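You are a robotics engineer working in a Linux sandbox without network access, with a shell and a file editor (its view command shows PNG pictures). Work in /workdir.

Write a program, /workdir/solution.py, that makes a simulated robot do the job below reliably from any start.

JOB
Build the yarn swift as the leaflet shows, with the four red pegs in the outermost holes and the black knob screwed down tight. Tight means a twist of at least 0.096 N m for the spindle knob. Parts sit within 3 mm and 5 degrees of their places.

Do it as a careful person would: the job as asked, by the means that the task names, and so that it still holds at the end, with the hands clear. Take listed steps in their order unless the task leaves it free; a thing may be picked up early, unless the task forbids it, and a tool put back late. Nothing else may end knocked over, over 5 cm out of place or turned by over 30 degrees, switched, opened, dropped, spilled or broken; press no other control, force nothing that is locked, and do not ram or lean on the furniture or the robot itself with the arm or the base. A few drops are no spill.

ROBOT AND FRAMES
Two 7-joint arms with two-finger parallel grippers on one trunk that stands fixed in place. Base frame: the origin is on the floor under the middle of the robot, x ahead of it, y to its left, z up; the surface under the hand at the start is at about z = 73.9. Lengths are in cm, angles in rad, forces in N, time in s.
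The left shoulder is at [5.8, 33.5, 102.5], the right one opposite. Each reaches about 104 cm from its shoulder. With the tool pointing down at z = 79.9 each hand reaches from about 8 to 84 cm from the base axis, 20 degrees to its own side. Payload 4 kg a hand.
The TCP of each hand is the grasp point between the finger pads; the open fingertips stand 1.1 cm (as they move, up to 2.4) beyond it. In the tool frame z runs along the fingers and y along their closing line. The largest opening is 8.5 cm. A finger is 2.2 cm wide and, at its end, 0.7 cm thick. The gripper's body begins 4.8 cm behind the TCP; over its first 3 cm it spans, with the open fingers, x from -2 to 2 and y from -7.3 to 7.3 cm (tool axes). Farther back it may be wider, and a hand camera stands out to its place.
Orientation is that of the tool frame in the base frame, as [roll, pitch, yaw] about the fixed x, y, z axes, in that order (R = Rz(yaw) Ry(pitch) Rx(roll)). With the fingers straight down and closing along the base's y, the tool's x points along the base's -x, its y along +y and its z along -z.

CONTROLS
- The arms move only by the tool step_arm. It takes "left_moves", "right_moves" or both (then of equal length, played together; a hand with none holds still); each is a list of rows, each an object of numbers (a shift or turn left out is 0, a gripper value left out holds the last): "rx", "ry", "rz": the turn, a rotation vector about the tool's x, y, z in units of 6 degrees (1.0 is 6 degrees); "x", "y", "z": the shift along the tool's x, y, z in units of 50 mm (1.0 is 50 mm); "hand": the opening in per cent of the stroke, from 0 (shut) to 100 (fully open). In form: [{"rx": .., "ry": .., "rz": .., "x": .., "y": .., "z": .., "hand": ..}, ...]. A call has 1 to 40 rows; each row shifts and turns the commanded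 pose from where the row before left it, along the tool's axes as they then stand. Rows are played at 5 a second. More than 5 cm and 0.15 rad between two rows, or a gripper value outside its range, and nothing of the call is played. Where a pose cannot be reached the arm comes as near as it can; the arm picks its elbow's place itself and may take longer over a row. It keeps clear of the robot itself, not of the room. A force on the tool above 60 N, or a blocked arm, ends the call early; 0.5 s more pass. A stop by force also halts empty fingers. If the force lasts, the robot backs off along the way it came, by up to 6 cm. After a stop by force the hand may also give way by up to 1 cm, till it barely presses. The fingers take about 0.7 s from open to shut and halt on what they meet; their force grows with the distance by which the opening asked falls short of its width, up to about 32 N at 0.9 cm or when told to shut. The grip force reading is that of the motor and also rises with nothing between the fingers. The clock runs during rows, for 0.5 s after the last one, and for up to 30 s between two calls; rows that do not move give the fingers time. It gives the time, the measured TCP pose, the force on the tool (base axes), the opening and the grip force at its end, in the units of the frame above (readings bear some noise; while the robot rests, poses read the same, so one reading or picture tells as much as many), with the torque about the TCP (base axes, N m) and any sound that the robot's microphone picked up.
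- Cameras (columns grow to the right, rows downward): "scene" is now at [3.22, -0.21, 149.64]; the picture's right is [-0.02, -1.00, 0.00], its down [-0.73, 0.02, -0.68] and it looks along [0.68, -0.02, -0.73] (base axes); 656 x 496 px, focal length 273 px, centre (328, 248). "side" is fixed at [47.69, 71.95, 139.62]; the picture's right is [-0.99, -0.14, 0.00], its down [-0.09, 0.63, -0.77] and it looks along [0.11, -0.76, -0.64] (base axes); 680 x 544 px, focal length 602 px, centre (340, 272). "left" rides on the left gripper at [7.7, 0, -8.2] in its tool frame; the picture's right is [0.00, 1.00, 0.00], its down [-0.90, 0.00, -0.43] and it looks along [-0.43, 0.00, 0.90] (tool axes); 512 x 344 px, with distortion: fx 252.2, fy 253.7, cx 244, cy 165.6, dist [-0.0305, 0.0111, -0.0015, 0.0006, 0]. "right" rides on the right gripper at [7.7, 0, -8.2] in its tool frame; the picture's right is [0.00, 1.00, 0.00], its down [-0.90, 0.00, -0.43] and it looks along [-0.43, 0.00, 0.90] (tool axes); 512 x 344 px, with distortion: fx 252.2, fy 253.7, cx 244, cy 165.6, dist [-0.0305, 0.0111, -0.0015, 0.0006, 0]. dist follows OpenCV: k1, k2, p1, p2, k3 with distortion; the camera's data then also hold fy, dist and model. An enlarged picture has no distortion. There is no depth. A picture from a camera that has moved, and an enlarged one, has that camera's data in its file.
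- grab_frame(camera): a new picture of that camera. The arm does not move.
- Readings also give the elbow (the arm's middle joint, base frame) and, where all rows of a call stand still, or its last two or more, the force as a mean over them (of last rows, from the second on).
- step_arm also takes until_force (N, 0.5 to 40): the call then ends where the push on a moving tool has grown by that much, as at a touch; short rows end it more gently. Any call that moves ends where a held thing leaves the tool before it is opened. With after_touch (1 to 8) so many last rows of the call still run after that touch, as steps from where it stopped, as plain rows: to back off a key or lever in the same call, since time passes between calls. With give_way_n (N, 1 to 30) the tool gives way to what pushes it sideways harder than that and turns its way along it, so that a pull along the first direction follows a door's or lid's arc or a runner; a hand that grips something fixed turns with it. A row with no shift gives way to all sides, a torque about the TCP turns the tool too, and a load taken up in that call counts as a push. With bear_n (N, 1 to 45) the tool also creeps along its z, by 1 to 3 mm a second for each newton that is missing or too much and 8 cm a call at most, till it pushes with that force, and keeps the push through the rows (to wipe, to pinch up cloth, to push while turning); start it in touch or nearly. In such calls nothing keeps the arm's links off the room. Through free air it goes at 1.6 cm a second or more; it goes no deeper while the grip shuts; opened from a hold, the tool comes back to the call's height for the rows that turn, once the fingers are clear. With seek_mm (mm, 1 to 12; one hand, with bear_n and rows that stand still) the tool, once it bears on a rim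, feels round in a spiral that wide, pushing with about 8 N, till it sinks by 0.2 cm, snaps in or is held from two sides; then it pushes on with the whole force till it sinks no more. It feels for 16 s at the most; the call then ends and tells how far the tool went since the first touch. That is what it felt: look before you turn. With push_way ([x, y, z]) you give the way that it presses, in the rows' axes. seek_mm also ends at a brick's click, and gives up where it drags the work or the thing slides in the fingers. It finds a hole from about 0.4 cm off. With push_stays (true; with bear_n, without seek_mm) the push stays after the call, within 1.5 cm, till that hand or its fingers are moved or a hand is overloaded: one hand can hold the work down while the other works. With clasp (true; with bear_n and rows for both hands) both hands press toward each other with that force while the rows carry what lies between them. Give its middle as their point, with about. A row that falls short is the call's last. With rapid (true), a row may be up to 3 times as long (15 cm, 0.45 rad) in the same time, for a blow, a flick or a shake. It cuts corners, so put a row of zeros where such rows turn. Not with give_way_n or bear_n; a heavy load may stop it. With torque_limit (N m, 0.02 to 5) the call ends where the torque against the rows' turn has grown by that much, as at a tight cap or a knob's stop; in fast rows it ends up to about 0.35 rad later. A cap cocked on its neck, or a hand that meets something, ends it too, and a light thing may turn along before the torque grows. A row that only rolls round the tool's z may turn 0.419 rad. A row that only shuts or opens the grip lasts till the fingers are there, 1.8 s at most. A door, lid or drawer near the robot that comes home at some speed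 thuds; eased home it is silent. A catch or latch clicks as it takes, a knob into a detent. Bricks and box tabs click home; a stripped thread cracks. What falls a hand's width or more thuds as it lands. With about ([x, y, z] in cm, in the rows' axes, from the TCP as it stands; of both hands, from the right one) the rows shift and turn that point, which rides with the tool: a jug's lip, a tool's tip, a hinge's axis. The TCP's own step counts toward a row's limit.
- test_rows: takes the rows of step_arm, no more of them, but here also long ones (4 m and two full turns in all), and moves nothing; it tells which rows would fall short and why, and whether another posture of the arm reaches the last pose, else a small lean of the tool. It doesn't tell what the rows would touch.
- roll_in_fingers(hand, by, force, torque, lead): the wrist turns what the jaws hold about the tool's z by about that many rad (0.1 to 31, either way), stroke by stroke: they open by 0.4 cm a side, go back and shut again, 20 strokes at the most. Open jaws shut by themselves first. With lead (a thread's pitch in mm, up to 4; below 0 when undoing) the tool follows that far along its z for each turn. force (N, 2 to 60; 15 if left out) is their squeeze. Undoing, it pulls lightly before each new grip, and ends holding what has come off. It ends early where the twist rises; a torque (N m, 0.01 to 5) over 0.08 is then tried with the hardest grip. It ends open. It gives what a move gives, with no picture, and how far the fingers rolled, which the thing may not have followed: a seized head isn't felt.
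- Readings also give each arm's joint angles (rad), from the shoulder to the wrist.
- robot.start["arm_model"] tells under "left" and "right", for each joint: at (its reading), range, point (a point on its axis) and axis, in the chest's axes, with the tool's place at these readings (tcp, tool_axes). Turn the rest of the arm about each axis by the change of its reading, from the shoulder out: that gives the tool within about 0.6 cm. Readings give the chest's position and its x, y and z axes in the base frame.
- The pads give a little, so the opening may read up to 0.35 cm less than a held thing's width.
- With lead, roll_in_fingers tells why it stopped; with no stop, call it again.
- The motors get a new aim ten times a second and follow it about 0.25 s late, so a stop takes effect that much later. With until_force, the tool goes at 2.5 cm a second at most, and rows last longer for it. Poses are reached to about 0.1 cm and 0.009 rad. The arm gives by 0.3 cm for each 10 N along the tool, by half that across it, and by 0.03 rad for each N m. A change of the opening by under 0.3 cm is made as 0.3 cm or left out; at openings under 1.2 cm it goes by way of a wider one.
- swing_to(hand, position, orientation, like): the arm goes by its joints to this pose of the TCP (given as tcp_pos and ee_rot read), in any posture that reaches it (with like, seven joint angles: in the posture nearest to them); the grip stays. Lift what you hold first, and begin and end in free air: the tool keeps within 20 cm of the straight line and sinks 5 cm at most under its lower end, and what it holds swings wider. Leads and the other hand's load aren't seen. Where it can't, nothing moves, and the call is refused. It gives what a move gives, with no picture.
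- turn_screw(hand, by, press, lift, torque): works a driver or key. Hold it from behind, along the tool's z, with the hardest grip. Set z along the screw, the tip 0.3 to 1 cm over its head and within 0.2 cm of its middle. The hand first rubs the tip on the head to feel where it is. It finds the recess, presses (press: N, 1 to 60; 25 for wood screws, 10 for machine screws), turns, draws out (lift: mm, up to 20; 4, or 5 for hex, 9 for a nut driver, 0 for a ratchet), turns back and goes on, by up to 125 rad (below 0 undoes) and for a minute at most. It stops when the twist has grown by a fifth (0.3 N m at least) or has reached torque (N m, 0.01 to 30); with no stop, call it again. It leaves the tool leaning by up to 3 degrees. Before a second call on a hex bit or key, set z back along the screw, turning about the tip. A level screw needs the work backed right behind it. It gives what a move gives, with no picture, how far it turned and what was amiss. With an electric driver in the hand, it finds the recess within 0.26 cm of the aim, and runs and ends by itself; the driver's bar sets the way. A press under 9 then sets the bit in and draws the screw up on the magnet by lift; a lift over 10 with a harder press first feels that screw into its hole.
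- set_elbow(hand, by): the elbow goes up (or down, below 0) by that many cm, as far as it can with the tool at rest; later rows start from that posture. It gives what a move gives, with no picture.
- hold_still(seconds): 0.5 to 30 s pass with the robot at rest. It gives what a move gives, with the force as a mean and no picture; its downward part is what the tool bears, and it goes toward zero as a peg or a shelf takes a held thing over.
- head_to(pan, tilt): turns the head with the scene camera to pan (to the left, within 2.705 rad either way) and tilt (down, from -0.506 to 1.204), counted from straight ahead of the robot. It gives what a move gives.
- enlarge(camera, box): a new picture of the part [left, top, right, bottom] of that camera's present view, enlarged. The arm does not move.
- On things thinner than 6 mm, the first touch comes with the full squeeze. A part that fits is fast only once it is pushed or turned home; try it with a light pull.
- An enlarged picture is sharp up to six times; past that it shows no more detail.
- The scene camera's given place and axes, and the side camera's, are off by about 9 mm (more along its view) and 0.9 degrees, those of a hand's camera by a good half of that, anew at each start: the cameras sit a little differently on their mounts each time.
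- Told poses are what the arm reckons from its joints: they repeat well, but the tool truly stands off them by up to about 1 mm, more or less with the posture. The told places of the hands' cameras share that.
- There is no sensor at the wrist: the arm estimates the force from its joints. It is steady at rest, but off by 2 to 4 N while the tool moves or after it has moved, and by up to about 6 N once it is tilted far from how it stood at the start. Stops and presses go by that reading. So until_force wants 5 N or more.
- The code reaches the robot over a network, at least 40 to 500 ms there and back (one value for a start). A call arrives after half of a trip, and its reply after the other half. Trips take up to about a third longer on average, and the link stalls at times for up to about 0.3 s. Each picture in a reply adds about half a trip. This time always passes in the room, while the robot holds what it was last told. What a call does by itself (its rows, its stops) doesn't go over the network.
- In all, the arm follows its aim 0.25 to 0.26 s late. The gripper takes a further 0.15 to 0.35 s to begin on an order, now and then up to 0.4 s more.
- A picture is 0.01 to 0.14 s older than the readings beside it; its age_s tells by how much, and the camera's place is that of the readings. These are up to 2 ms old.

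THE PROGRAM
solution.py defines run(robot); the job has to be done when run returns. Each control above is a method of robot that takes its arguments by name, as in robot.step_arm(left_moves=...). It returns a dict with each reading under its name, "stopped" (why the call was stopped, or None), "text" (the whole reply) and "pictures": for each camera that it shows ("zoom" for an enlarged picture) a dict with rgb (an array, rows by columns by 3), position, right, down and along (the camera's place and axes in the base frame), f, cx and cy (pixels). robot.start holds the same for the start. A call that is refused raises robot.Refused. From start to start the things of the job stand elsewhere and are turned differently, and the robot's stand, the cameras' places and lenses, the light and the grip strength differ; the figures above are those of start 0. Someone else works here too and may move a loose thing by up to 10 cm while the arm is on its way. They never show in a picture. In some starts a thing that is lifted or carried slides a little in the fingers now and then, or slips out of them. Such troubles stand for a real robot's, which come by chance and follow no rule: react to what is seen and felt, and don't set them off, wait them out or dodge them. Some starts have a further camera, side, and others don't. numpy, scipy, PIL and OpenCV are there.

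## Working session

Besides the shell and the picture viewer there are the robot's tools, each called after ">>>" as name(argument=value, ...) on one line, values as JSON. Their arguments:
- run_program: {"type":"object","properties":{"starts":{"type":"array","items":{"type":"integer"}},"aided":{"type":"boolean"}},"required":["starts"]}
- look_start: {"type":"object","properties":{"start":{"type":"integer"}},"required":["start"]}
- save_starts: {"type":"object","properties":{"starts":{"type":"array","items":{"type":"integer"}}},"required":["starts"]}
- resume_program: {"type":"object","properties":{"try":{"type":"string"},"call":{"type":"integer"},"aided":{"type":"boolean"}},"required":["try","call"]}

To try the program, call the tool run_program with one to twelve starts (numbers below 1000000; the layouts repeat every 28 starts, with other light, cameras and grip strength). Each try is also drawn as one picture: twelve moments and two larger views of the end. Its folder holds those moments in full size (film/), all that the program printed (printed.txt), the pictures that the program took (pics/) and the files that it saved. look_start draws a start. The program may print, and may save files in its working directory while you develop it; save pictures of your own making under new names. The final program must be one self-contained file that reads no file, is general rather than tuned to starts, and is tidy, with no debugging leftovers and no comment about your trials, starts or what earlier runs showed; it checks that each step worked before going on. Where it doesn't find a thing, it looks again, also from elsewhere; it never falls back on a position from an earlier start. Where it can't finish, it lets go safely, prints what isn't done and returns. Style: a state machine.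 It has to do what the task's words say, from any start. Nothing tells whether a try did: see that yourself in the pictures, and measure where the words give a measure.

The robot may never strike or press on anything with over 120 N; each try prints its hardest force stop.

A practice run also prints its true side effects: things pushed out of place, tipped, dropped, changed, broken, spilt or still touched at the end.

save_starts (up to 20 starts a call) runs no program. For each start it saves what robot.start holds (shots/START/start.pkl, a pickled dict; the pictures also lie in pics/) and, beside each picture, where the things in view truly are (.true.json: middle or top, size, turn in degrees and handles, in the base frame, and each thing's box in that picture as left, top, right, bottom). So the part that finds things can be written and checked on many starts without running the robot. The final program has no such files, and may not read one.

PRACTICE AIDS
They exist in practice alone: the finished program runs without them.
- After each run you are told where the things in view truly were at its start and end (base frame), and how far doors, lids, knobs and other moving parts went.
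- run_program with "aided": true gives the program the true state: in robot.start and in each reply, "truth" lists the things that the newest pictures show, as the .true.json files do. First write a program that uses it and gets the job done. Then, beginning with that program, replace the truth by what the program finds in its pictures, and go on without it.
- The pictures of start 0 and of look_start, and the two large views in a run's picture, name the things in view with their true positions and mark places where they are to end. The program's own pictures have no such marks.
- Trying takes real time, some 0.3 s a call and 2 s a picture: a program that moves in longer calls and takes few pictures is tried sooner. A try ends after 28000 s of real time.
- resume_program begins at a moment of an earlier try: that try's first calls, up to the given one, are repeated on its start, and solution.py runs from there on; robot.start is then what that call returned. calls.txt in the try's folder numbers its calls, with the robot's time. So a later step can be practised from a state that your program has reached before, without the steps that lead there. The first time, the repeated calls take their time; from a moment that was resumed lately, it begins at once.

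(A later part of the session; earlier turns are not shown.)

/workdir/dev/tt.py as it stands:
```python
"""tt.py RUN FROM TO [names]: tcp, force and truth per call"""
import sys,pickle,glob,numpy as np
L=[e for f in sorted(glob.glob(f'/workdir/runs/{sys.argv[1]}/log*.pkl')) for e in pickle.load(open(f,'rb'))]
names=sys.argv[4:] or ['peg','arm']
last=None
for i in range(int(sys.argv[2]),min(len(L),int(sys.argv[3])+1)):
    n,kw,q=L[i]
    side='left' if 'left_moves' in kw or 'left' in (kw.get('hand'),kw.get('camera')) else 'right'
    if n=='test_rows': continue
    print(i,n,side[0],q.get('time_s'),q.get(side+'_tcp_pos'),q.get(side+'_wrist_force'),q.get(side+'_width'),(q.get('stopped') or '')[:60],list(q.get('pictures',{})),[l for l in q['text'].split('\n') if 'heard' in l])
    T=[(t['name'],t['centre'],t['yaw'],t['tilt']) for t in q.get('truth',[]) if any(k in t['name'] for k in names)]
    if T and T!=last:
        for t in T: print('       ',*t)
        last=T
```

```bash
cd /workdir && python3 dev/tt.py 026_start30 520 600 peg dark | cut -c1-130 | awk '/step_arm/{print} /dark|peg/{ if ($0!=l[$1 $4]) print; l[$1 $4]=$0}' | head -90
```

```text
        dark swift arm [59.3, 0.8, 80.2] -82.0 4
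        red swift peg [56.5, 19.9, 88.1] -96.0 0
        red swift peg [72.2, 19.6, 79.9] -95.0 0
        red swift peg [62.2, -18.7, 82.7] -96.0 4
        red swift peg [71.6, 13.8, 79.9] -95.0 0
522 step_arm l 785.2 [56.37, 19.96, 87.6] [-1.9, 0.1, -2.5] 1.68  [] []
        red swift peg [56.5, 19.9, 87.2] -95.0 0
525 step_arm l 787.3 [56.36, 19.94, 87.5] [-1.2, 0.8, -2.1] 1.68  [] []
        red swift peg [56.5, 19.9, 87.1] -95.0 0
528 step_arm l 789.4 [56.36, 19.97, 87.37] [-1.5, 0.9, -2.2] 1.68  [] []
        red swift peg [56.5, 19.9, 87.0] -95.0 0
531 step_arm l 791.4 [56.37, 19.96, 87.3] [-1.9, 0.8, -1.5] 1.68  [] []
        red swift peg [56.5, 19.9, 86.9] -95.0 0
534 step_arm l 793.6 [56.36, 19.94, 87.2] [-2.0, 0.4, -2.0] 1.68  [] []
        red swift peg [56.5, 19.9, 86.8] -95.0 0
537 step_arm l 795.6 [56.35, 19.94, 87.08] [-1.6, 0.5, -2.2] 1.68  [] []
        red swift peg [56.5, 19.9, 86.7] -95.0 0
540 step_arm l 797.7 [56.37, 19.94, 87.0] [-1.5, 1.0, -2.5] 1.68  [] []
        red swift peg [56.5, 19.9, 86.6] -95.0 0
543 step_arm l 799.8 [56.38, 19.96, 86.87] [-1.5, 1.4, -1.8] 1.68  [] []
        red swift peg [56.5, 19.9, 86.5] -95.0 0
        red swift peg [62.2, -18.7, 82.8] -96.0 4
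546 step_arm l 801.9 [56.38, 19.96, 86.81] [-1.8, 2.1, -1.9] 1.68  [] []
        red swift peg [56.5, 19.9, 86.4] -95.0 0
        red swift peg [62.2, -18.7, 82.9] -96.0 4
549 step_arm l 803.9 [56.39, 19.95, 86.68] [-1.8, 1.2, -2.3] 1.68  [] []
        dark swift arm [59.3, 0.8, 80.1] -82.0 3
        red swift peg [56.5, 19.9, 86.3] -95.0 0
        red swift peg [62.2, -18.7, 83.0] -96.0 3
552 step_arm l 806.0 [56.36, 19.94, 86.6] [-1.3, 1.1, -1.3] 1.68  [] []
        red swift peg [56.5, 19.9, 86.2] -95.0 0
        red swift peg [62.2, -18.7, 83.1] -96.0 3
555 step_arm l 808.0 [56.38, 19.95, 86.47] [-2.0, 0.9, -2.4] 1.68  [] []
        red swift peg [56.5, 19.9, 86.1] -95.0 0
        red swift peg [62.2, -18.7, 83.2] -96.0 3
558 step_arm l 810.1 [56.39, 19.96, 86.37] [-2.1, 1.0, -2.2] 1.68  [] []
        red swift peg [56.5, 19.9, 86.0] -95.0 0
561 step_arm l 812.1 [56.36, 19.95, 86.29] [-2.1, 0.9, -2.2] 1.68  [] []
        dark swift arm [59.3, 0.8, 80.1] -82.0 2
        red swift peg [56.5, 19.9, 85.9] -95.0 0
        red swift peg [62.2, -18.7, 83.3] -96.0 2
564 step_arm l 814.2 [56.36, 19.94, 86.17] [-2.4, 0.7, -2.2] 1.68  [] []
        red swift peg [56.5, 19.9, 85.8] -95.0 0
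        red swift peg [62.2, -18.7, 83.4] -96.0 2
        red swift peg [62.1, -18.7, 83.4] -96.0 2
567 step_arm l 816.3 [56.36, 19.97, 86.11] [-2.7, 1.2, -2.7] 1.68  [] []
        red swift peg [56.5, 19.9, 85.7] -95.0 0
        red swift peg [62.2, -18.6, 83.5] -96.0 2
        red swift peg [62.1, -18.6, 83.5] -96.0 2
570 step_arm l 818.5 [56.37, 19.96, 86.01] [-2.4, 1.6, -2.8] 1.68  [] []
        dark swift arm [59.3, 0.8, 80.1] -82.0 1
        red swift peg [56.5, 19.9, 85.6] -95.0 0
        red swift peg [62.1, -18.6, 83.6] -96.0 1
573 step_arm l 820.5 [56.36, 19.96, 85.88] [-2.3, 1.4, -2.8] 1.68  [] []
        dark swift arm [59.3, 0.7, 80.1] -82.0 1
        red swift peg [56.5, 19.9, 85.5] -95.0 0
        red swift peg [62.1, -18.6, 83.7] -96.0 1
576 step_arm l 822.6 [56.37, 19.97, 85.74] [-2.5, 1.4, -3.5] 1.68  [] []
        red swift peg [56.5, 20.0, 85.4] -96.0 0
        red swift peg [62.1, -18.6, 83.8] -96.0 1
579 step_arm l 824.7 [56.36, 19.97, 85.64] [-1.9, 0.8, -3.1] 1.68  [] []
        red swift peg [56.5, 20.0, 85.2] -96.0 0
        red swift peg [62.1, -18.6, 83.9] -96.0 1
582 step_arm l 826.8 [56.35, 19.97, 85.53] [-2.0, 1.1, -3.2] 1.68  [] []
        dark swift arm [59.3, 0.7, 80.1] -82.0 0
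        red swift peg [56.5, 20.0, 85.1] -96.0 0
        red swift peg [62.1, -18.6, 84.0] -96.0 0
585 step_arm l 828.9 [56.35, 19.99, 85.31] [-2.6, 0.7, -2.9] 1.68  [] []
        red swift peg [56.5, 20.0, 84.9] -96.0 0
588 step_arm l 831.0 [56.33, 19.97, 85.49] [-2.6, 0.6, -2.2] 1.68  [] []
        red swift peg [56.5, 20.0, 85.1] -96.0 0
        red swift peg [62.2, -18.6, 84.0] -96.0 0
591 step_arm l 833.1 [56.33, 19.97, 85.28] [-2.7, 0.7, -1.7] 1.68  [] []
        red swift peg [56.5, 20.0, 84.9] -96.0 0
594 step_arm l 835.4 [56.34, 19.96, 85.1] [-1.7, 0.0, -1.8] 1.68  [] []
        red swift peg [56.4, 20.0, 84.7] -96.0 0
        red swift peg [56.5, 20.0, 84.7] -96.0 0
597 step_arm l 837.4 [56.33, 19.97, 85.31] [-2.2, -0.4, -1.5] 1.68  [] []
        red swift peg [56.5, 20.0, 84.9] -96.0 0
600 step_arm l 839.4 [56.33, 19.97, 85.47] [-2.4, -0.1, -1.4] 1.68  [] []
        dark swift arm [59.3, 0.7, 80.1] -82.0 3
        red swift peg [56.5, 20.0, 85.1] -96.0 0
        red swift peg [62.2, -18.7, 83.2] -96.0 3
```

```bash
cd /workdir && awk '/^\[704\]/,/^\[1230\]/' runs/026_start30/trace.txt | grep -v "identify" | awk '/ way /{c++; if (c%3) next} {print}' | cut -c1-170 | head -190
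```

```text
[704] t=931.8 LINE_UP peg 1 right
   placing [ 64.69 -18.07  85.5 ] h15 l-22
   [714] #337 __init__ l dark q0.92 moved [0.09 0.04 0.12] err [ 0.   -0.09 -0.  ] tilt 4.5/4 dyaw -0.3
   watcher 38 cm, -20 deg
   [717] #338 measure r peg q0.96 moved [ 0.03 -0.03  0.06] err [-0.01 -0.04 -0.08] tilt 0.3/0
   [717] #339 measure r dark q0.97 moved [ 0.05 -0.07 -0.13] err [ 0.06 -0.16 -0.13] tilt 4.4/4 dyaw -0.5
   [726] #345 way [-0.01  0.04 -0.38] tcpz 87.47 pressed -1.48 tip [-0.7 -0.2] q[0.96 0.87]
[729] t=961.5 INSERT peg 1 right
   [735] #351 way [ 0.02  0.02 -0.2 ] tcpz 87.29 pressed -1.46 tip [-0.5 -0.9] q[0.97 0.89]
   [744] #357 way [-0.03 -0.06 -0.05] tcpz 86.98 pressed -1.31 tip [-0.4 -1. ] q[0.98 0.87]
   [753] #363 way [-0.02 -0.   -0.02] tcpz 86.67 pressed -1.04 tip [-0.4 -1. ] q[0.97 0.88]
   [762] #369 way [-0.03 -0.02  0.02] tcpz 86.36 pressed -0.77 tip [-0.5 -1. ] q[0.98 0.97]
   [771] #375 way [-0.03  0.04  0.06] tcpz 86.05 pressed -0.50 tip [-0.5 -1. ] q[0.97 0.95]
   [780] #381 way [-0.23  0.08 -0.78] tcpz 86.36 pressed 0.06 tip [-0.5 -1. ] q[0.97 0.95]
   [789] #387 way [-0.23  0.09 -1.42] tcpz 86.99 pressed 0.07 tip [-0.5 -1. ] q[0.98 0.97]
   [798] #393 way [-0.22  0.09 -2.05] tcpz 87.63 pressed 0.07 tip [-0.6 -1. ] q[0.99 0.91]
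[798] t=1009.3 LINE_UP peg 1 right
   placing [ 64.64 -18.11  85.44] h15 l-22
   [804] #394 __init__ l dark q0.93 moved [ 0.08  0.01 -0.01] err [-0.01 -0.12 -0.04] tilt 0.4/0 dyaw 0.1
   watcher 38 cm, -20 deg
   [807] #395 measure r peg q0.96 moved [-0.04 -0.06  0.03] err [ 0.01 -0.04 -0.03] tilt 0.0/0
   [807] #396 measure r dark q0.97 moved [ 0.04 -0.02 -0.12] err [ 0.03 -0.15 -0.16] tilt 0.4/0 dyaw -0.1
   [816] #402 way [-0.03 -0.02 -0.33] tcpz 85.90 pressed 0.01 tip [-0.3  0.7] q[0.98 0.96]
[822] t=1027.8 INSERT peg 1 right
   [825] #408 way [ 0.03  0.01 -0.23] tcpz 85.77 pressed 0.01 tip [0.2 0.4] q[0.97 0.88]
   [834] #414 way [ 0.03  0.01 -0.01] tcpz 85.53 pressed 0.02 tip [0.2 0.4] q[0.98 0.98]
   [843] #420 way [0.   0.02 0.3 ] tcpz 85.24 pressed 0.01 tip [0.2 0.4] q[0.95 0.93]
[843] t=1042.2 SEAT peg 1 right
   [852] #426 way [-0.    0.03  0.94] tcpz 84.61 pressed 0.01 tip [0.1 0.4] q[0.95 0.87]
   [861] #432 way [0.01 0.01 1.19] tcpz 84.32 pressed 0.04 tip [-0.3 -0.1] q[0.95 0.9 ]
[862] t=1057.2 VERIFY peg 1 right
   [866] #433 __init__ l dark q0.90 moved [ 0.09 -0.05 -0.02] err [-0.   -0.08 -0.04] tilt 0.5/1 dyaw 0.2
   watcher 38 cm, -20 deg
   [867] #434 height_of l peg q0.80 moved [ 0.06 -0.11 -0.06] err [ 0.06 -0.12  0.05] tilt 1.3/1
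   => height over seat -0.06
[867] t=1059.1 SURVEY peg 1 right
   [876] #436 sighting s pale q0.97 moved [0.   0.03 0.06] err [-0.08 -0.05  0.03] tilt 0.1/0 dyaw -0.5
   [876] #437 sighting s dark q0.96 moved [ 0.03 -0.03  0.04] err [-0.06 -0.07  0.02] tilt 1.0/1 dyaw 0.2
   [878] #439 confirm s peg q0.63 moved [ 0.   -0.02 -0.02] err [-0.98 -0.07  0.59] tilt 94.5/90
   [879] #440 confirm s peg q0.15 moved [ 0.35 -0.05  0.04] err [-1.45  4.47  0.35] tilt 94.4/90
[881] t=1072.0 CHOOSE peg 1 right
[882] t=1072.0 FETCH peg 2 right
   grasp left [72.33 19.55 80.15] h22 l-15
   [887] #445 sight l peg q0.88 moved [-0.33  0.01  0.12] err [-0.11 -0.02 -0.1 ] tilt 0.0/0
   grasp left [72.   19.58 80.27] h12 l-15
   [891] #446 sight l peg q0.88 moved [0.01 0.   0.01] err [-0.1  -0.02 -0.09] tilt 0.0/0
[893] t=1093.0 LINE_UP peg 2 left
   placing [53.75 19.28 84.88] h16 l-15
   [904] #447 __init__ r dark q0.98 moved [ 0.13  0.06 -0.08] err [ 0.06 -0.03 -0.1 ] tilt 0.8/1 dyaw -0.1
   watcher 38 cm, -0 deg
   [907] #448 measure l peg q0.99 moved [-0.01  0.   -0.02] err [-0.08 -0.03 -0.12] tilt 0.2/0
   [907] #449 measure l dark q0.97 moved [-0.07  0.08  0.09] err [-0.01  0.04 -0.01] tilt 0.8/1 dyaw 0.1
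   [916] #455 way [-0.01 -0.04 -0.4 ] tcpz 86.35 pressed -0.25 tip [0. 0.] q[0.97 0.86]
[922] t=1124.8 INSERT peg 2 left
   [925] #461 way [-0.01  0.04 -0.33] tcpz 86.26 pressed -0.24 tip [0.1 0.3] q[0.96 0.8 ]
   [934] #467 way [-0.02  0.03  0.01] tcpz 85.96 pressed -0.24 tip [-0.3  0.3] q[0.97 0.93]
   [943] #473 way [-0.02  0.02  0.31] tcpz 85.64 pressed -0.23 tip [-0.5  0.4] q[0.97 0.95]
[943] t=1139.4 SEAT peg 2 left
   [952] #479 way [-0.07  0.01  0.87] tcpz 84.97 pressed -0.13 tip [-0.1  0.4] q[0.96 0.98]
   [961] #485 way [-0.01 -0.02  1.2 ] tcpz 84.53 pressed -0.02 tip [-0.2  0.4] q[0.97 1.  ]
[968] t=1158.4 VERIFY peg 2 left
   [972] #490 __init__ r dark q0.96 moved [ 0.14  0.04 -0.1 ] err [ 0.07 -0.05 -0.12] tilt 0.3/0 dyaw -0.2
   watcher 38 cm, -0 deg
   [973] #491 height_of r peg q0.98 moved [-0.02  0.    0.03] err [ 0.15 -0.01 -0.11] tilt 0.3/0
   => height over seat 0.03
[973] t=1160.3 SURVEY peg 2 left
   [982] #493 sighting s pale q0.96 moved [0.   0.03 0.05] err [-0.07 -0.04  0.03] tilt 0.1/0 dyaw 0.5
   [982] #494 sighting s dark q0.99 moved [-0.02  0.01  0.08] err [-0.09 -0.08  0.06] tilt 0.5/0 dyaw 0.3
   [984] #496 confirm s peg q0.74 moved [-0.02  0.    0.18] err [-0.22 -0.15  0.29] tilt 0.5/0
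   [986] #498 confirm s peg q0.66 moved [-0.   -0.01 -0.03] err [-0.99 -0.07  0.59] tilt 94.6/90
[986] t=1172.8 CHOOSE peg 2 left
   [988] test_rows: right hand would fall short: row 11 (row 11: joint 4 at its end (1 is at the shoulder); short by 2.9 cm and 0.436 rad; another pos
[990] t=1172.8 FETCH peg 4 left spot [69.27 -6.36 75.42] axis [0. 0. 1.]
   [991] test_rows: right hand would fall short: row 11 (row 11: joint 4 at its end (1 is at the shoulder); short by 2.9 cm and 0.436 rad; another pos
   grasp right [ 81.99 -12.65  77.39] h6 l-60
   [997] #499 sight r peg q0.85 moved [ 1.06 -0.   -0.55] err [ 0.08 -0.06  0.06] tilt 89.2/90
   grasp right [ 82.88 -12.61  77.21] h4 l-55
   [1001] #500 sight r peg q0.84 moved [-0.01 -0.01 -0.05] err [ 0.07 -0.07  0.02] tilt 88.7/90
[1003] t=1194.8 SET_DOWN peg 4 right spot [69.27 -6.36 75.42] axis [0. 0. 1.]
   placing [68.49 -5.01 82.08] h96 l34
   [1015] #501 sight r peg q0.12 moved [ 0.24 -0.33 -0.2 ] err [8.78 7.9  3.37] tilt 0.3/90
[1016] t=1216.7 SURVEY peg 4 right spot [69.27 -6.36 75.42] axis [0. 0. 1.]
   [1021] swing_to t=1237.9  [] [51.0, -33.32, 116.5] [0.9, 1.9, 1.5] 2.72
   [1025] #505 sighting s pale q0.91 moved [-0.12  0.16 -0.03] err [ 0.   -0.12 -0.06] tilt 0.1/0 dyaw -0.1
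   [1025] #506 sighting s dark q0.97 moved [-0.22  0.11  0.08] err [-0.09 -0.07  0.06] tilt 0.8/0 dyaw 0.5
   [1026] #507 confirm s peg q0.80 moved [-0.15  0.01 -0.11] err [ 0.36 -0.24 -0.43] tilt 0.8/0
   [1027] #508 confirm s peg q0.66 moved [-0.06  0.22  0.03] err [-0.28 -0.13  0.27] tilt 0.8/0
   [1029] #510 confirm s peg q0.15 moved [ 0.13 -0.08  0.03] err [ 0.19 -6.08 -3.66] tilt 0.0/0
[1030] t=1241.2 CHOOSE peg 4 right spot [69.27 -6.36 75.42] axis [0. 0. 1.]
[1030] t=1241.2 PUSH peg 4 right
[1068] t=1271.3 SURVEY peg 4 left
   [1074] #515 sighting s pale q0.99 moved [-0.13  0.01 -0.02] err [-0.01 -0.07 -0.04] tilt 0.2/0 dyaw 0.2
   [1074] #516 sighting s dark q0.94 moved [-0.29 -0.01  0.17] err [-0.16 -0.1   0.14] tilt 0.8/0 dyaw 0.2
   [1075] #517 confirm s peg q0.85 moved [-0.17 -0.34 -0.23] err [ 0.49 -0.2  -0.56] tilt 0.8/0
   [1076] #518 confirm s peg q0.67 moved [-0.04  0.21  0.22] err [-0.39 -0.22  0.46] tilt 0.8/0
[1078] t=1277.4 CHOOSE peg 4 left
[1081] t=1277.4 FETCH peg 4 left spot [60.12 -8.43 76.21] axis [-0.77 -0.64  0.  ]
   grasp right [ 60.67 -15.03  78.  ] h99 l-5
   [1087] #521 sight r peg q0.93 moved [ 0.3  -0.   -0.56] err [ 0.16 -0.21 -0.22] tilt 91.5/90
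fetch: no hand can take the peg 4 where it is to go
[1087] t=1289.4 RECOVER peg 4 right spot [60.12 -8.43 76.21] axis [-0.77 -0.64  0.  ]
[1088] t=1292.3 SURVEY peg 4 right spot [60.12 -8.43 76.21] axis [-0.77 -0.64  0.  ]
   [1094] #523 sighting s pale q0.99 moved [-0.13  0.01 -0.02] err [-0.   -0.07 -0.05] tilt 0.2/0 dyaw 0.2
   [1094] #524 sighting s dark q0.94 moved [-0.29 -0.01  0.17] err [-0.16 -0.09  0.14] tilt 0.9/0 dyaw 0.2
   [1095] #525 confirm s peg q0.84 moved [-0.17 -0.34 -0.23] err [ 0.49 -0.2  -0.56] tilt 0.9/0
   [1096] #526 confirm s peg q0.68 moved [0.01 0.25 0.12] err [-0.33 -0.18  0.38] tilt 0.9/0
[1098] t=1299.6 CHOOSE peg 4 right spot [60.12 -8.43 76.21] axis [-0.77 -0.64  0.  ]
[1098] t=1299.6 PUSH peg 4 right
[1107] t=1322.8 SURVEY peg 4 right
   [1113] #530 sighting s pale q0.98 moved [-0.14  0.09 -0.03] err [ 0.08 -0.08 -0.05] tilt 0.2/0 dyaw -0.2
   [1113] #531 sighting s dark q0.79 moved [-0.25  0.37 -0.22] err [-0.12  0.18 -0.25] tilt 2.9/0 dyaw 1.5
   [1114] #532 confirm s peg q0.62 moved [ 0.05 -0.34  0.1 ] err [ 0.84 -0.2  -0.95] tilt 2.9/0
   [1115] #533 confirm s peg q0.52 moved [-0.56  0.7  -0.17] err [-0.65 -0.16  0.78] tilt 2.9/0
[1118] t=1329.5 CHOOSE peg 4 right
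[1119] t=1329.5 FETCH peg 2 right
   grasp right [44.47 14.45 86.56] h-1 l-15
   [1124] #539 sight r peg q0.45 moved [ 1.46  0.67 -0.62] err [0.09 0.09 1.37] tilt 0.0/0
   grasp right [45.96 15.12 84.88] h-0 l-8
   [1129] #541 sight r peg q0.90 moved [-0.08 -0.06 -0.34] err [ 0.02 -0.01 -0.03] tilt 0.0/0
   grasp right [45.92 15.09 84.55] h-0 l0
   [1134] #542 sight r peg q0.87 moved [ 0.02 -0.   -0.01] err [ 0.04 -0.01 -0.04] tilt 0.0/0
[1136] t=1355.7 LINE_UP peg 2 right
   placing [45.66 14.45 85.42] h-0 l-0
   [1146] #543 __init__ l dark q0.93 moved [-0.02  0.1   0.09] err [ 0.13 -0.11  0.07] tilt 1.6/1 dyaw -0.0
   watcher 38 cm, -19 deg
   [1149] #544 measure r peg q0.85 moved [ 0.   -0.04 -0.11] err [ 0.02  0.01 -0.09] tilt 0.6/0
   [1149] #545 measure r dark q0.96 moved [-0.17  0.08 -0.12] err [-0.04 -0.03 -0.05] tilt 1.6/1 dyaw -0.1
   [1152] #547 way [-0.06 -0.02 -1.02] tcpz 87.39 pressed -0.41 tip [-0.1  0.9] q[0.91 0.82]
[1158] t=1379.2 INSERT peg 2 right
   [1161] #553 way [ 0.01 -0.02 -0.24] tcpz 86.64 pressed -0.41 tip [-0.3  0.6] q[0.9  0.79]
   [1170] #559 way [ 0.02 -0.02  0.07] tcpz 86.33 pressed -0.42 tip [-0.3  0.5] q[0.93 0.95]
   [1179] #565 way [ 0.01 -0.01  0.37] tcpz 86.03 pressed -0.42 tip [-0.4  0.5] q[0.92 0.87]
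[1179] t=1394.0 SEAT peg 2 right
   [1188] #571 way [-0.04 -0.03  0.84] tcpz 85.43 pressed -0.28 tip [-1.2  0.5] q[0.91 0.94]
   [1194] #575 follow l peg q0.00 moved [0. 0. 0.] err [ 0.02 -0.02 -0.13] tilt 1.2/1
   [1197] #577 follow l peg q0.00 moved [0. 0. 0.] err [ 0.02 -0.05 -0.14] tilt 1.2/1
   [1197] #577 way [-0.05 -0.03  1.22] tcpz 84.84 pressed -0.06 tip [-1.1  0.5] q[0.87 0.  ]
   [1200] #579 follow l peg q0.00 moved [0. 0. 0.] err [-0.   -0.05 -0.04] tilt 1.2/1
   [1203] #581 follow l peg q0.00 moved [0. 0. 0.] err [ 0.   -0.04 -0.07] tilt 0.1/0
[1204] t=1413.3 VERIFY peg 2 right
   [1208] #582 __init__ l dark q0.85 moved [-0.23  0.25  0.03] err [-0.07  0.04  0.01] tilt 0.9/0 dyaw -0.4
   watcher 38 cm, -19 deg
   [1209] #583 height_of l peg q0.71 moved [ 0.16 -0.01 -0.1 ] err [ 0.07  0.   -0.03] tilt 1.1/0
   => height over seat -0.09
[1209] t=1415.2 SURVEY peg 2 right
   [1218] #585 sighting s pale q0.98 moved [-0.12  0.07 -0.01] err [-0.   -0.11 -0.04] tilt 0.2/0 dyaw 0.5
   [1218] #586 sighting s dark q0.81 moved [-0.25  0.36 -0.21] err [-0.09  0.15 -0.24] tilt 2.8/0 dyaw 1.4
   [1219] #587 confirm s peg q0.64 moved [ 0.06 -0.32  0.13] err [ 0.79 -0.24 -0.88] tilt 2.8/0
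   [1220] #588 confirm s peg q0.53 moved [-0.55  0.62 -0.12] err [-0.69 -0.16  0.8 ] tilt 2.8/0
[1223] t=1429.2 CHOOSE peg 2 right
[1224] t=1429.2 FETCH peg 2 right
   grasp right [44.57 14.46 86.53] h-1 l-15
   [1230] #593 sight r peg q0.48 moved [ 1.42  0.68 -0.63] err [0.05 0.11 1.33] tilt 0.0/0
   grasp right [46.01 15.14 84.89] h-0 l-8
   [1235] #595 sight r peg q0.89 moved [-0.04 -0.1  -0.36] err [ 0.   -0.02 -0.05] tilt 0.0/0
   grasp right [46.   15.08 84.53] h-0 l0
   [1240] #596 sight r peg q0.88 moved [-0.01 -0.01 -0.01] err [-0.01 -0.03 -0.05] tilt 0.0/0
[1242] t=1456.5 LINE_UP peg 2 right
   placing [45.7  14.48 85.46] h-0 l0
   [1250] #597 __init__ l dark q0.92 moved [-0.04  0.12  0.08] err [ 0.11 -0.09  0.05] tilt 1.0/1 dyaw -0.3
   watcher 38 cm, -19 deg
   [1253] #598 measure r peg q0.85 moved [0.04 0.05 0.1 ] err [-0.03  0.01 -0.  ] tilt 0.6/0
   [1253] #599 measure r dark q0.95 moved [-0.14  0.06 -0.14] err [-0.03 -0.03 -0.09] tilt 0.9/1 dyaw -0.4
   [1256] #601 way [-0.03  0.02 -1.12] tcpz 86.95 pressed -0.13 tip [ 0.3 -0. ] q[0.93 0.84]
[1262] t=1477.8 INSERT peg 2 right
   [1265] #607 way [-0.   -0.03 -0.27] tcpz 86.12 pressed -0.13 tip [-0.7 -0.6] q[0.92 0.84]
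   [1274] #613 way [ 0.01 -0.    0.02] tcpz 85.80 pressed -0.13 tip [-0.6 -0.6] q[0.91 0.96]
   [1283] #619 way [ 0.   -0.01  0.33] tcpz 85.51 pressed -0.12 tip [-0.3 -0.7] q[0.93 0.92]
[1283] t=1492.3 SEAT peg 2 right
   [1292] #625 way [-0.01 -0.03  0.92] tcpz 84.93 pressed -0.12 tip [-0.8 -0.7] q[0.84 0.98]
   [1295] #627 follow l peg q0.00 moved [0. 0. 0.] err [ 0.   -0.02 -0.16] tilt 1.0/1
   [1298] #629 follow l peg q0.00 moved [0. 0. 0.] err [-0.01 -0.04 -0.16] tilt 1.0/1
   [1301] #631 follow l peg q0.00 moved [0. 0. 0.] err [-0.01 -0.04 -0.16] tilt 1.0/1
   [1301] #631 way [-0.04 -0.02  1.24] tcpz 84.49 pressed 0.00 tip [-0.8 -0.7] q[0.88 0.  ]
   [1304] #633 follow l peg q0.00 moved [0. 0. 0.] err [-0.   -0.04 -0.14] tilt 1.0/1
   [1307] #635 follow l peg q0.00 moved [0. 0. 0.] err [-0.   -0.06 -0.17] tilt 0.0/0
[1308] t=1511.7 VERIFY peg 2 right
   [1312] #636 __init__ l dark q0.88 moved [-0.1   0.15  0.07] err [ 0.06 -0.06  0.05] tilt 0.5/0 dyaw -0.3
   watcher 38 cm, -19 deg
   [1313] #637 height_of l peg q0.73 moved [ 0.12  0.   -0.03] err [ 0.15 -0.16 -0.05] tilt 0.5/0
   => height over seat -0.03
[1313] t=1513.5 SURVEY peg 2 right
   [1322] #639 sighting s pale q0.98 moved [-0.12  0.07 -0.01] err [ 0.   -0.11 -0.04] tilt 0.2/0 dyaw 0.5
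   [1322] #640 sighting s dark q0.83 moved [-0.24  0.35 -0.2 ] err [-0.09  0.15 -0.23] tilt 2.8/0 dyaw 1.2
   [1323] #641 confirm s peg q0.66 moved [ 0.03 -0.35  0.1 ] err [ 0.75 -0.16 -0.88] tilt 2.8/0
   [1324] #642 confirm s peg q0.52 moved [-0.54  0.69 -0.11] err [-0.68 -0.19  0.79] tilt 2.8/0
[1327] t=1527.5 CHOOSE peg 2 right
[1328] t=1527.5 FETCH peg 2 right
   grasp right [44.62 14.55 86.47] h-1 l-15
   [1334] #648 sight r peg q0.48 moved [ 1.39  0.61 -0.74] err [0.07 0.03 1.17] tilt 0.0/0
```

```bash
cd /workdir && awk '/^\[1683\]/,/^\[1960\]/' runs/026_start30/trace.txt | grep -v "identify" | awk '/ way /{c++; if (c%2) next} {print}' | cut -c1-170 | head -120
```

```text
[1683] t=1873.7 SEAT peg 2 right
   [1689] #836 way [ 0.04 -0.02  0.73] tcpz 85.08 pressed 0.00 tip [ 0.7 -0.8] q[0.85 0.87]
   [1695] #840 follow l peg q0.00 moved [0. 0. 0.] err [-0.   -0.06 -0.1 ] tilt 1.2/1
   [1695] #840 way [ 0.07 -0.02  1.16] tcpz 84.66 pressed 0.01 tip [ 0.8 -0.8] q[0.86 0.  ]
   [1698] #842 follow l peg q0.00 moved [0. 0. 0.] err [ 0.01 -0.05 -0.12] tilt 1.2/1
   [1699] step_arm t=1886.2  ['heard: thud'] [46.02, 15.18, 84.53] [-0.4, -0.5, -2.3] 1.63
   [1701] #844 follow l peg q0.59 moved [-0. -0.  0.] err [-0.   -0.03  0.13] tilt 0.7/2
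   [1701] #844 way [ 0.08 -0.03  0.98] tcpz 84.59 pressed 0.26 tip [0.  0.2] q[0.81 0.59]
[1702] t=1889.0 VERIFY peg 2 right
   [1706] #845 __init__ l dark q0.53 moved [-0.28  0.15 -0.01] err [-0.02  0.04 -0.13] tilt 2.1/4 dyaw -0.1
verify: the dark is not seen clearly
[1706] t=1891.1 RECOVER peg 2 right
[1710] t=1900.0 SURVEY peg 2 right
   [1716] #847 sighting s pale q0.98 moved [-0.19 -0.01 -0.04] err [ 0.03 -0.08 -0.07] tilt 0.3/0 dyaw -0.1
   [1716] #848 sighting s dark q0.93 moved [-0.22  0.07  0.05] err [ 0.04 -0.04 -0.07] tilt 3.9/4 dyaw 0.4
   [1717] #849 confirm s peg q0.14 moved [-0.01 -0.11  0.02] err [11.6   1.12  9.19] tilt 3.9/90
   [1718] #850 confirm s peg q0.45 moved [-1.15 -0.01 -0.1 ] err [-0.95 -0.14  1.13] tilt 0.2/4
[1722] t=1906.7 CHOOSE peg 2 right
[1723] t=1906.7 FETCH peg 1 right
   grasp right [ 57.2  -37.06  78.18] h67 l30
   [1728] #864 sight r peg q0.95 moved [ 0.05 -0.02 -0.11] err [-0.01 -0.06 -0.03] tilt 90.0/90
[1730] t=1924.5 LINE_UP peg 1 right
   placing [ 71.91 -15.33  86.57] h55 l-60
   [1740] #865 __init__ l dark q0.92 moved [-0.13 -0.01 -0.08] err [ 0.05 -0.04 -0.21] tilt 4.3/4 dyaw 0.2
   watcher 59 cm, 10 deg
   [1743] #866 measure r peg q0.89 moved [ 0.05  0.02 -0.01] err [-0.    0.04  0.  ] tilt 0.4/1
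   [1743] #867 measure r dark q0.96 moved [0.08 0.03 0.06] err [ 0.13 -0.02 -0.15] tilt 4.2/4 dyaw 0.2
   [1749] #871 way [-0.02 -0.02 -0.31] tcpz 88.31 pressed -1.40 tip [-0.2  0.2] q[0.98 0.92]
[1749] t=1953.6 INSERT peg 1 right
   [1755] #875 way [-0.03  0.   -0.17] tcpz 88.12 pressed -1.40 tip [-0.2  0.2] q[0.98 0.87]
   [1761] #879 way [-0.03  0.04 -0.07] tcpz 87.91 pressed -1.26 tip [-0.2  0.2] q[0.96 0.95]
   [1767] #883 way [-0.01  0.03 -0.04] tcpz 87.71 pressed -1.06 tip [-0.2  0.2] q[0.97 0.93]
   [1773] #887 way [-0.01  0.05 -0.05] tcpz 87.51 pressed -0.87 tip [-0.2  0.2] q[0.98 0.96]
   [1779] #891 way [ 0.01  0.04 -0.02] tcpz 87.30 pressed -0.70 tip [-0.2  0.2] q[0.98 0.97]
   [1785] #895 way [ 0.03  0.04 -0.23] tcpz 87.10 pressed -0.29 tip [-0.2  0.2] q[0.96 0.93]
   [1791] #899 way [ 0.03  0.05 -0.02] tcpz 86.90 pressed -0.30 tip [-0.2  0.2] q[0.95 0.95]
   [1797] #903 way [0.03 0.05 0.05] tcpz 86.69 pressed -0.15 tip [-0.2  0.2] q[0.96 0.97]
   [1803] #907 way [-0.04  0.07  0.16] tcpz 86.51 pressed -0.07 tip [-0.2  0.3] q[0.98 0.98]
[1806] t=1993.5 SEAT peg 1 right
   [1809] #911 way [-0.05  0.05  0.6 ] tcpz 86.21 pressed -0.21 tip [-0.2  0.3] q[0.96 0.98]
   [1815] #915 way [-0.05  0.05  0.98] tcpz 85.79 pressed -0.19 tip [-0.2  0.3] q[0.97 0.92]
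   [1821] #919 way [0.03 0.03 1.16] tcpz 85.38 pressed 0.04 tip [-0.2  0.3] q[0.97 0.92]
   [1827] #923 way [0.01 0.02 1.19] tcpz 85.36 pressed 0.03 tip [-0.1 -0.1] q[0.96 0.94]
[1828] t=2010.8 VERIFY peg 1 right
   [1833] #924 __init__ l dark q0.90 moved [-0.09 -0.03 -0.19] err [-0.01 -0.06 -0.22] tilt 0.4/0 dyaw -0.5
   watcher 60 cm, 10 deg
   [1834] #925 height_of l peg q0.90 moved [ 0.02 -0.02  0.04] err [-0.01 -0.1  -0.14] tilt 0.3/0
   => height over seat 0.04
[1834] t=2013.9 SURVEY peg 1 right
   [1843] #927 sighting s pale q0.99 moved [-0.19 -0.01 -0.04] err [ 0.03 -0.08 -0.06] tilt 0.2/0 dyaw -0.1
   [1843] #928 sighting s dark q0.86 moved [-0.09 -0.04 -0.08] err [-0.   -0.07 -0.11] tilt 0.1/0 dyaw -0.4
   [1845] #930 confirm s peg q0.69 moved [0.99 0.02 0.13] err [ 4.99  1.68 -8.19] tilt 88.5/0
[1847] t=2029.8 CHOOSE peg 1 right
[1848] t=2029.8 FETCH peg 2 right
   grasp right [ 61.27 -15.77  78.14] h-84 l30
   [1853] #933 sight r peg q0.95 moved [-0.01  0.16 -0.18] err [ 0.07  0.07 -0.06] tilt 89.8/90
[1855] t=2045.5 LINE_UP peg 2 right
   placing [46.71 13.09 85.26] h61 l-59
   [1865] #934 __init__ l dark q0.82 moved [-0.21 -0.05  0.08] err [-0.09 -0.12  0.05] tilt 0.3/0 dyaw 0.0
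   watcher 38 cm, 30 deg
   [1868] #935 measure r peg q0.91 moved [-0.01  0.02 -0.21] err [ 0.01  0.05 -0.01] tilt 0.2/0
   [1868] #936 measure r dark q0.65 moved [ 0.21 -0.12 -0.07] err [ 0.13 -0.24 -0.02] tilt 0.2/0 dyaw -0.5
   [1869] step_arm t=2071.9  ['heard: thud, thud, thud, thud'] [46.82, 13.12, 87.93] [-1.7, 0.2, -3.3] 1.48
   [1871] #937 follow l dark q0.28 moved [ 0.01 -0.   -0.01] err [-7.63 -5.22 -0.72] tilt 0.2/8 dyaw 81.0
   [1871] #938 follow l peg q0.35 moved [-0.03  0.09 -0.08] err [-0.09  0.01  0.44] tilt 0.6/17
   [1874] #939 follow l dark q0.29 moved [-0.    0.   -0.01] err [-7.64 -5.22 -0.72] tilt 0.1/8 dyaw 81.1
   [1874] #940 follow l peg q0.41 moved [ 0.08 -0.23  0.47] err [ 0.1  -0.32  1.03] tilt 5.3/17
   [1874] #940 way [-0.03 -0.05 -0.32] tcpz 87.02 pressed 0.00 tip [-0.  -0.1] q[0.29 0.41]
   [1877] #941 follow l dark q0.30 moved [ 0. -0. -0.] err [-7.64 -5.22 -0.71] tilt 0.7/8 dyaw 81.0
   [1877] #942 follow l peg q0.34 moved [ 0.1  -0.26  0.45] err [ 0.09 -0.36  1.01] tilt 6.0/17
[1877] t=2076.5 INSERT peg 2 right
   [1880] #943 follow l dark q0.28 moved [ 0.    0.   -0.01] err [-7.64 -5.22 -0.72] tilt 0.2/8 dyaw 81.0
   [1880] #944 follow l peg q0.36 moved [ 0.11 -0.3   0.44] err [ 0.12 -0.4   1.01] tilt 5.0/17
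   [1880] #944 way [-0.01 -0.   -0.22] tcpz 86.91 pressed 0.00 tip [0.1 0.4] q[0.28 0.36]
   [1883] #945 follow l dark q0.30 moved [ 0.01 -0.   -0.01] err [-7.63 -5.22 -0.72] tilt 0.1/8 dyaw 81.0
   [1883] #946 follow l peg q0.35 moved [ 0.06 -0.17  0.45] err [ 0.06 -0.24  1.01] tilt 6.7/17
   [1886] #947 follow l dark q0.30 moved [-0. -0.  0.] err [-7.64 -5.22 -0.71] tilt 0.8/8 dyaw 81.0
   [1886] #948 follow l peg q0.34 moved [ 0.11 -0.29  0.46] err [ 0.13 -0.37  1.01] tilt 5.1/17
   [1886] #948 way [ 0.   -0.01 -0.01] tcpz 86.70 pressed 0.00 tip [0.1 0.4] q[0.3  0.34]
   [1889] #949 follow l dark q0.32 moved [-0.   -0.    0.01] err [-7.64 -5.22 -0.71] tilt 0.7/8 dyaw 81.1
   [1889] #950 follow l peg q0.34 moved [ 0.11 -0.29  0.42] err [ 0.11 -0.4   0.99] tilt 5.6/17
   [1892] #951 follow l dark q0.31 moved [-0.    0.01 -0.01] err [-7.64 -5.21 -0.73] tilt 0.1/8 dyaw 81.1
   [1892] #952 follow l peg q0.41 moved [ 0.12 -0.33  0.44] err [ 0.13 -0.44  0.99] tilt 4.5/17
   [1892] #952 way [-0.03  0.01  0.2 ] tcpz 86.49 pressed 0.00 tip [0.1 0.4] q[0.31 0.41]
   [1895] #953 follow l dark q0.28 moved [-0.01  0.01 -0.01] err [-7.64 -5.21 -0.72] tilt 0.1/8 dyaw 81.1
   [1895] #954 follow l peg q0.36 moved [ 0.14 -0.36  0.28] err [ 0.14 -0.45  0.83] tilt 3.9/17
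[1895] t=2089.0 SEAT peg 2 right
   [1898] #955 follow l dark q0.33 moved [-0.    0.   -0.01] err [-7.64 -5.22 -0.72] tilt 0.1/8 dyaw 81.1
   [1898] #956 follow l peg q0.33 moved [ 0.  -0.   0.1] err [-0.   -0.09  0.67] tilt 0.4/17
   [1898] #956 way [-0.    0.01  0.48] tcpz 86.21 pressed 0.00 tip [0.1 0.4] q[0.33 0.33]
   [1901] #957 follow l dark q0.32 moved [-0.    0.   -0.01] err [-7.64 -5.22 -0.72] tilt 0.1/8 dyaw 81.1
   [1901] #958 follow l peg q0.27 moved [-0.01  0.02  0.01] err [ 0.   -0.09  0.55] tilt 0.5/17
   [1904] #959 follow l dark q0.33 moved [-0.    0.   -0.01] err [-7.64 -5.22 -0.72] tilt 0.1/8 dyaw 81.1
   [1904] #960 follow l peg q0.26 moved [-0.  0.  0.] err [-0.   -0.09  0.54] tilt 0.4/17
   [1904] #960 way [-0.    0.01  0.91] tcpz 85.78 pressed 0.00 tip [0.1 0.4] q[0.33 0.26]
   [1907] #961 follow l dark q0.30 moved [-0.    0.   -0.01] err [-7.64 -5.22 -0.72] tilt 0.1/8 dyaw 81.0
   [1907] #962 follow l peg q0.28 moved [ 0.02 -0.04 -0.02] err [ 0.01 -0.12  0.54] tilt 0.8/17
   [1910] #963 follow l dark q0.29 moved [-0.    0.   -0.01] err [-7.64 -5.22 -0.72] tilt 0.2/8 dyaw 81.0
   [1910] #964 follow l peg q0.27 moved [ 0.01 -0.04 -0.02] err [ 0.   -0.13  0.54] tilt 0.9/17
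   [1910] #964 way [-0.01  0.02  1.19] tcpz 85.50 pressed 0.00 tip [0.1 0.4] q[0.29 0.27]
   [1913] #965 follow l dark q0.30 moved [-0.    0.   -0.01] err [-7.64 -5.21 -0.72] tilt 0.2/8 dyaw 81.0
   [1913] #966 follow l peg q0.24 moved [-0.01  0.01  0.01] err [-0.02 -0.09  0.56] tilt 1.4/17
   [1916] #967 follow l dark q0.35 moved [-0.    0.   -0.01] err [-7.64 -5.22 -0.72] tilt 0.1/8 dyaw 81.1
   [1916] #968 follow l peg q0.26 moved [-0.01  0.02  0.01] err [-0.01 -0.07  0.57] tilt 1.7/17
   [1916] #968 way [-0.01  0.01  1.39] tcpz 85.30 pressed 0.00 tip [0.1 0.4] q[0.35 0.26]
   [1919] #969 follow l dark q0.28 moved [ 0.    0.   -0.01] err [-7.64 -5.22 -0.72] tilt 0.1/8 dyaw 81.0
   [1919] #970 follow l peg q0.28 moved [-0.02  0.04  0.02] err [-0.02 -0.06  0.57] tilt 1.7/17
   [1922] #971 follow l dark q0.31 moved [-0.    0.   -0.01] err [-7.64 -5.22 -0.72] tilt 0.2/8 dyaw 81.0
   [1922] #972 follow l peg q0.30 moved [-0.01  0.03  0.01] err [-0.02 -0.07  0.54] tilt 1.8/17
   [1922] #972 way [-0.02 -0.02  1.41] tcpz 85.28 pressed 0.00 tip [-0.  -0.1] q[0.31 0.3 ]
[1923] t=2109.8 VERIFY peg 2 right
   [1924] step_arm t=2111.5  ['heard: thud, thud'] [46.87, 12.96, 92.54] [-3.4, 1.4, -4.0] 2.69
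   [1928] #973 __init__ l dark q0.32 moved [0.12 0.06 0.07] err [-7.65 -5.12 -0.66] tilt 0.3/8 dyaw 80.5
verify: the dark is not seen clearly
[1928] t=2113.0 RECOVER peg 2 right
[1932] t=2121.1 SURVEY peg 2 right
   [1937] #974 confirm s foot q0.14 moved [0.16 0.28 0.02] err [-7.62 -5.1  -0.67] tilt 0.2/8
   [1938] #975 sighting s pale q0.28 moved [-0.06  0.04 -0.15] err [-7.74 -5.14 -0.87] tilt 1.5/8 dyaw 83.2
   [1938] #976 sighting s pale q0.09 moved [-0.14  0.1  -0.1 ] err [-7.82 -5.08 -0.82] tilt 0.1/8 dyaw -1.8
   [1938] #977 sighting s pale q0.15 moved [-0.21 -0.24 -0.07] err [-7.88 -5.42 -0.79] tilt 1.3/8 dyaw 29.7
```

```bash
cd /workdir && python3 dev/f.py 026_start30 531 533 575 518 439 501
```

```text
(no output)
```

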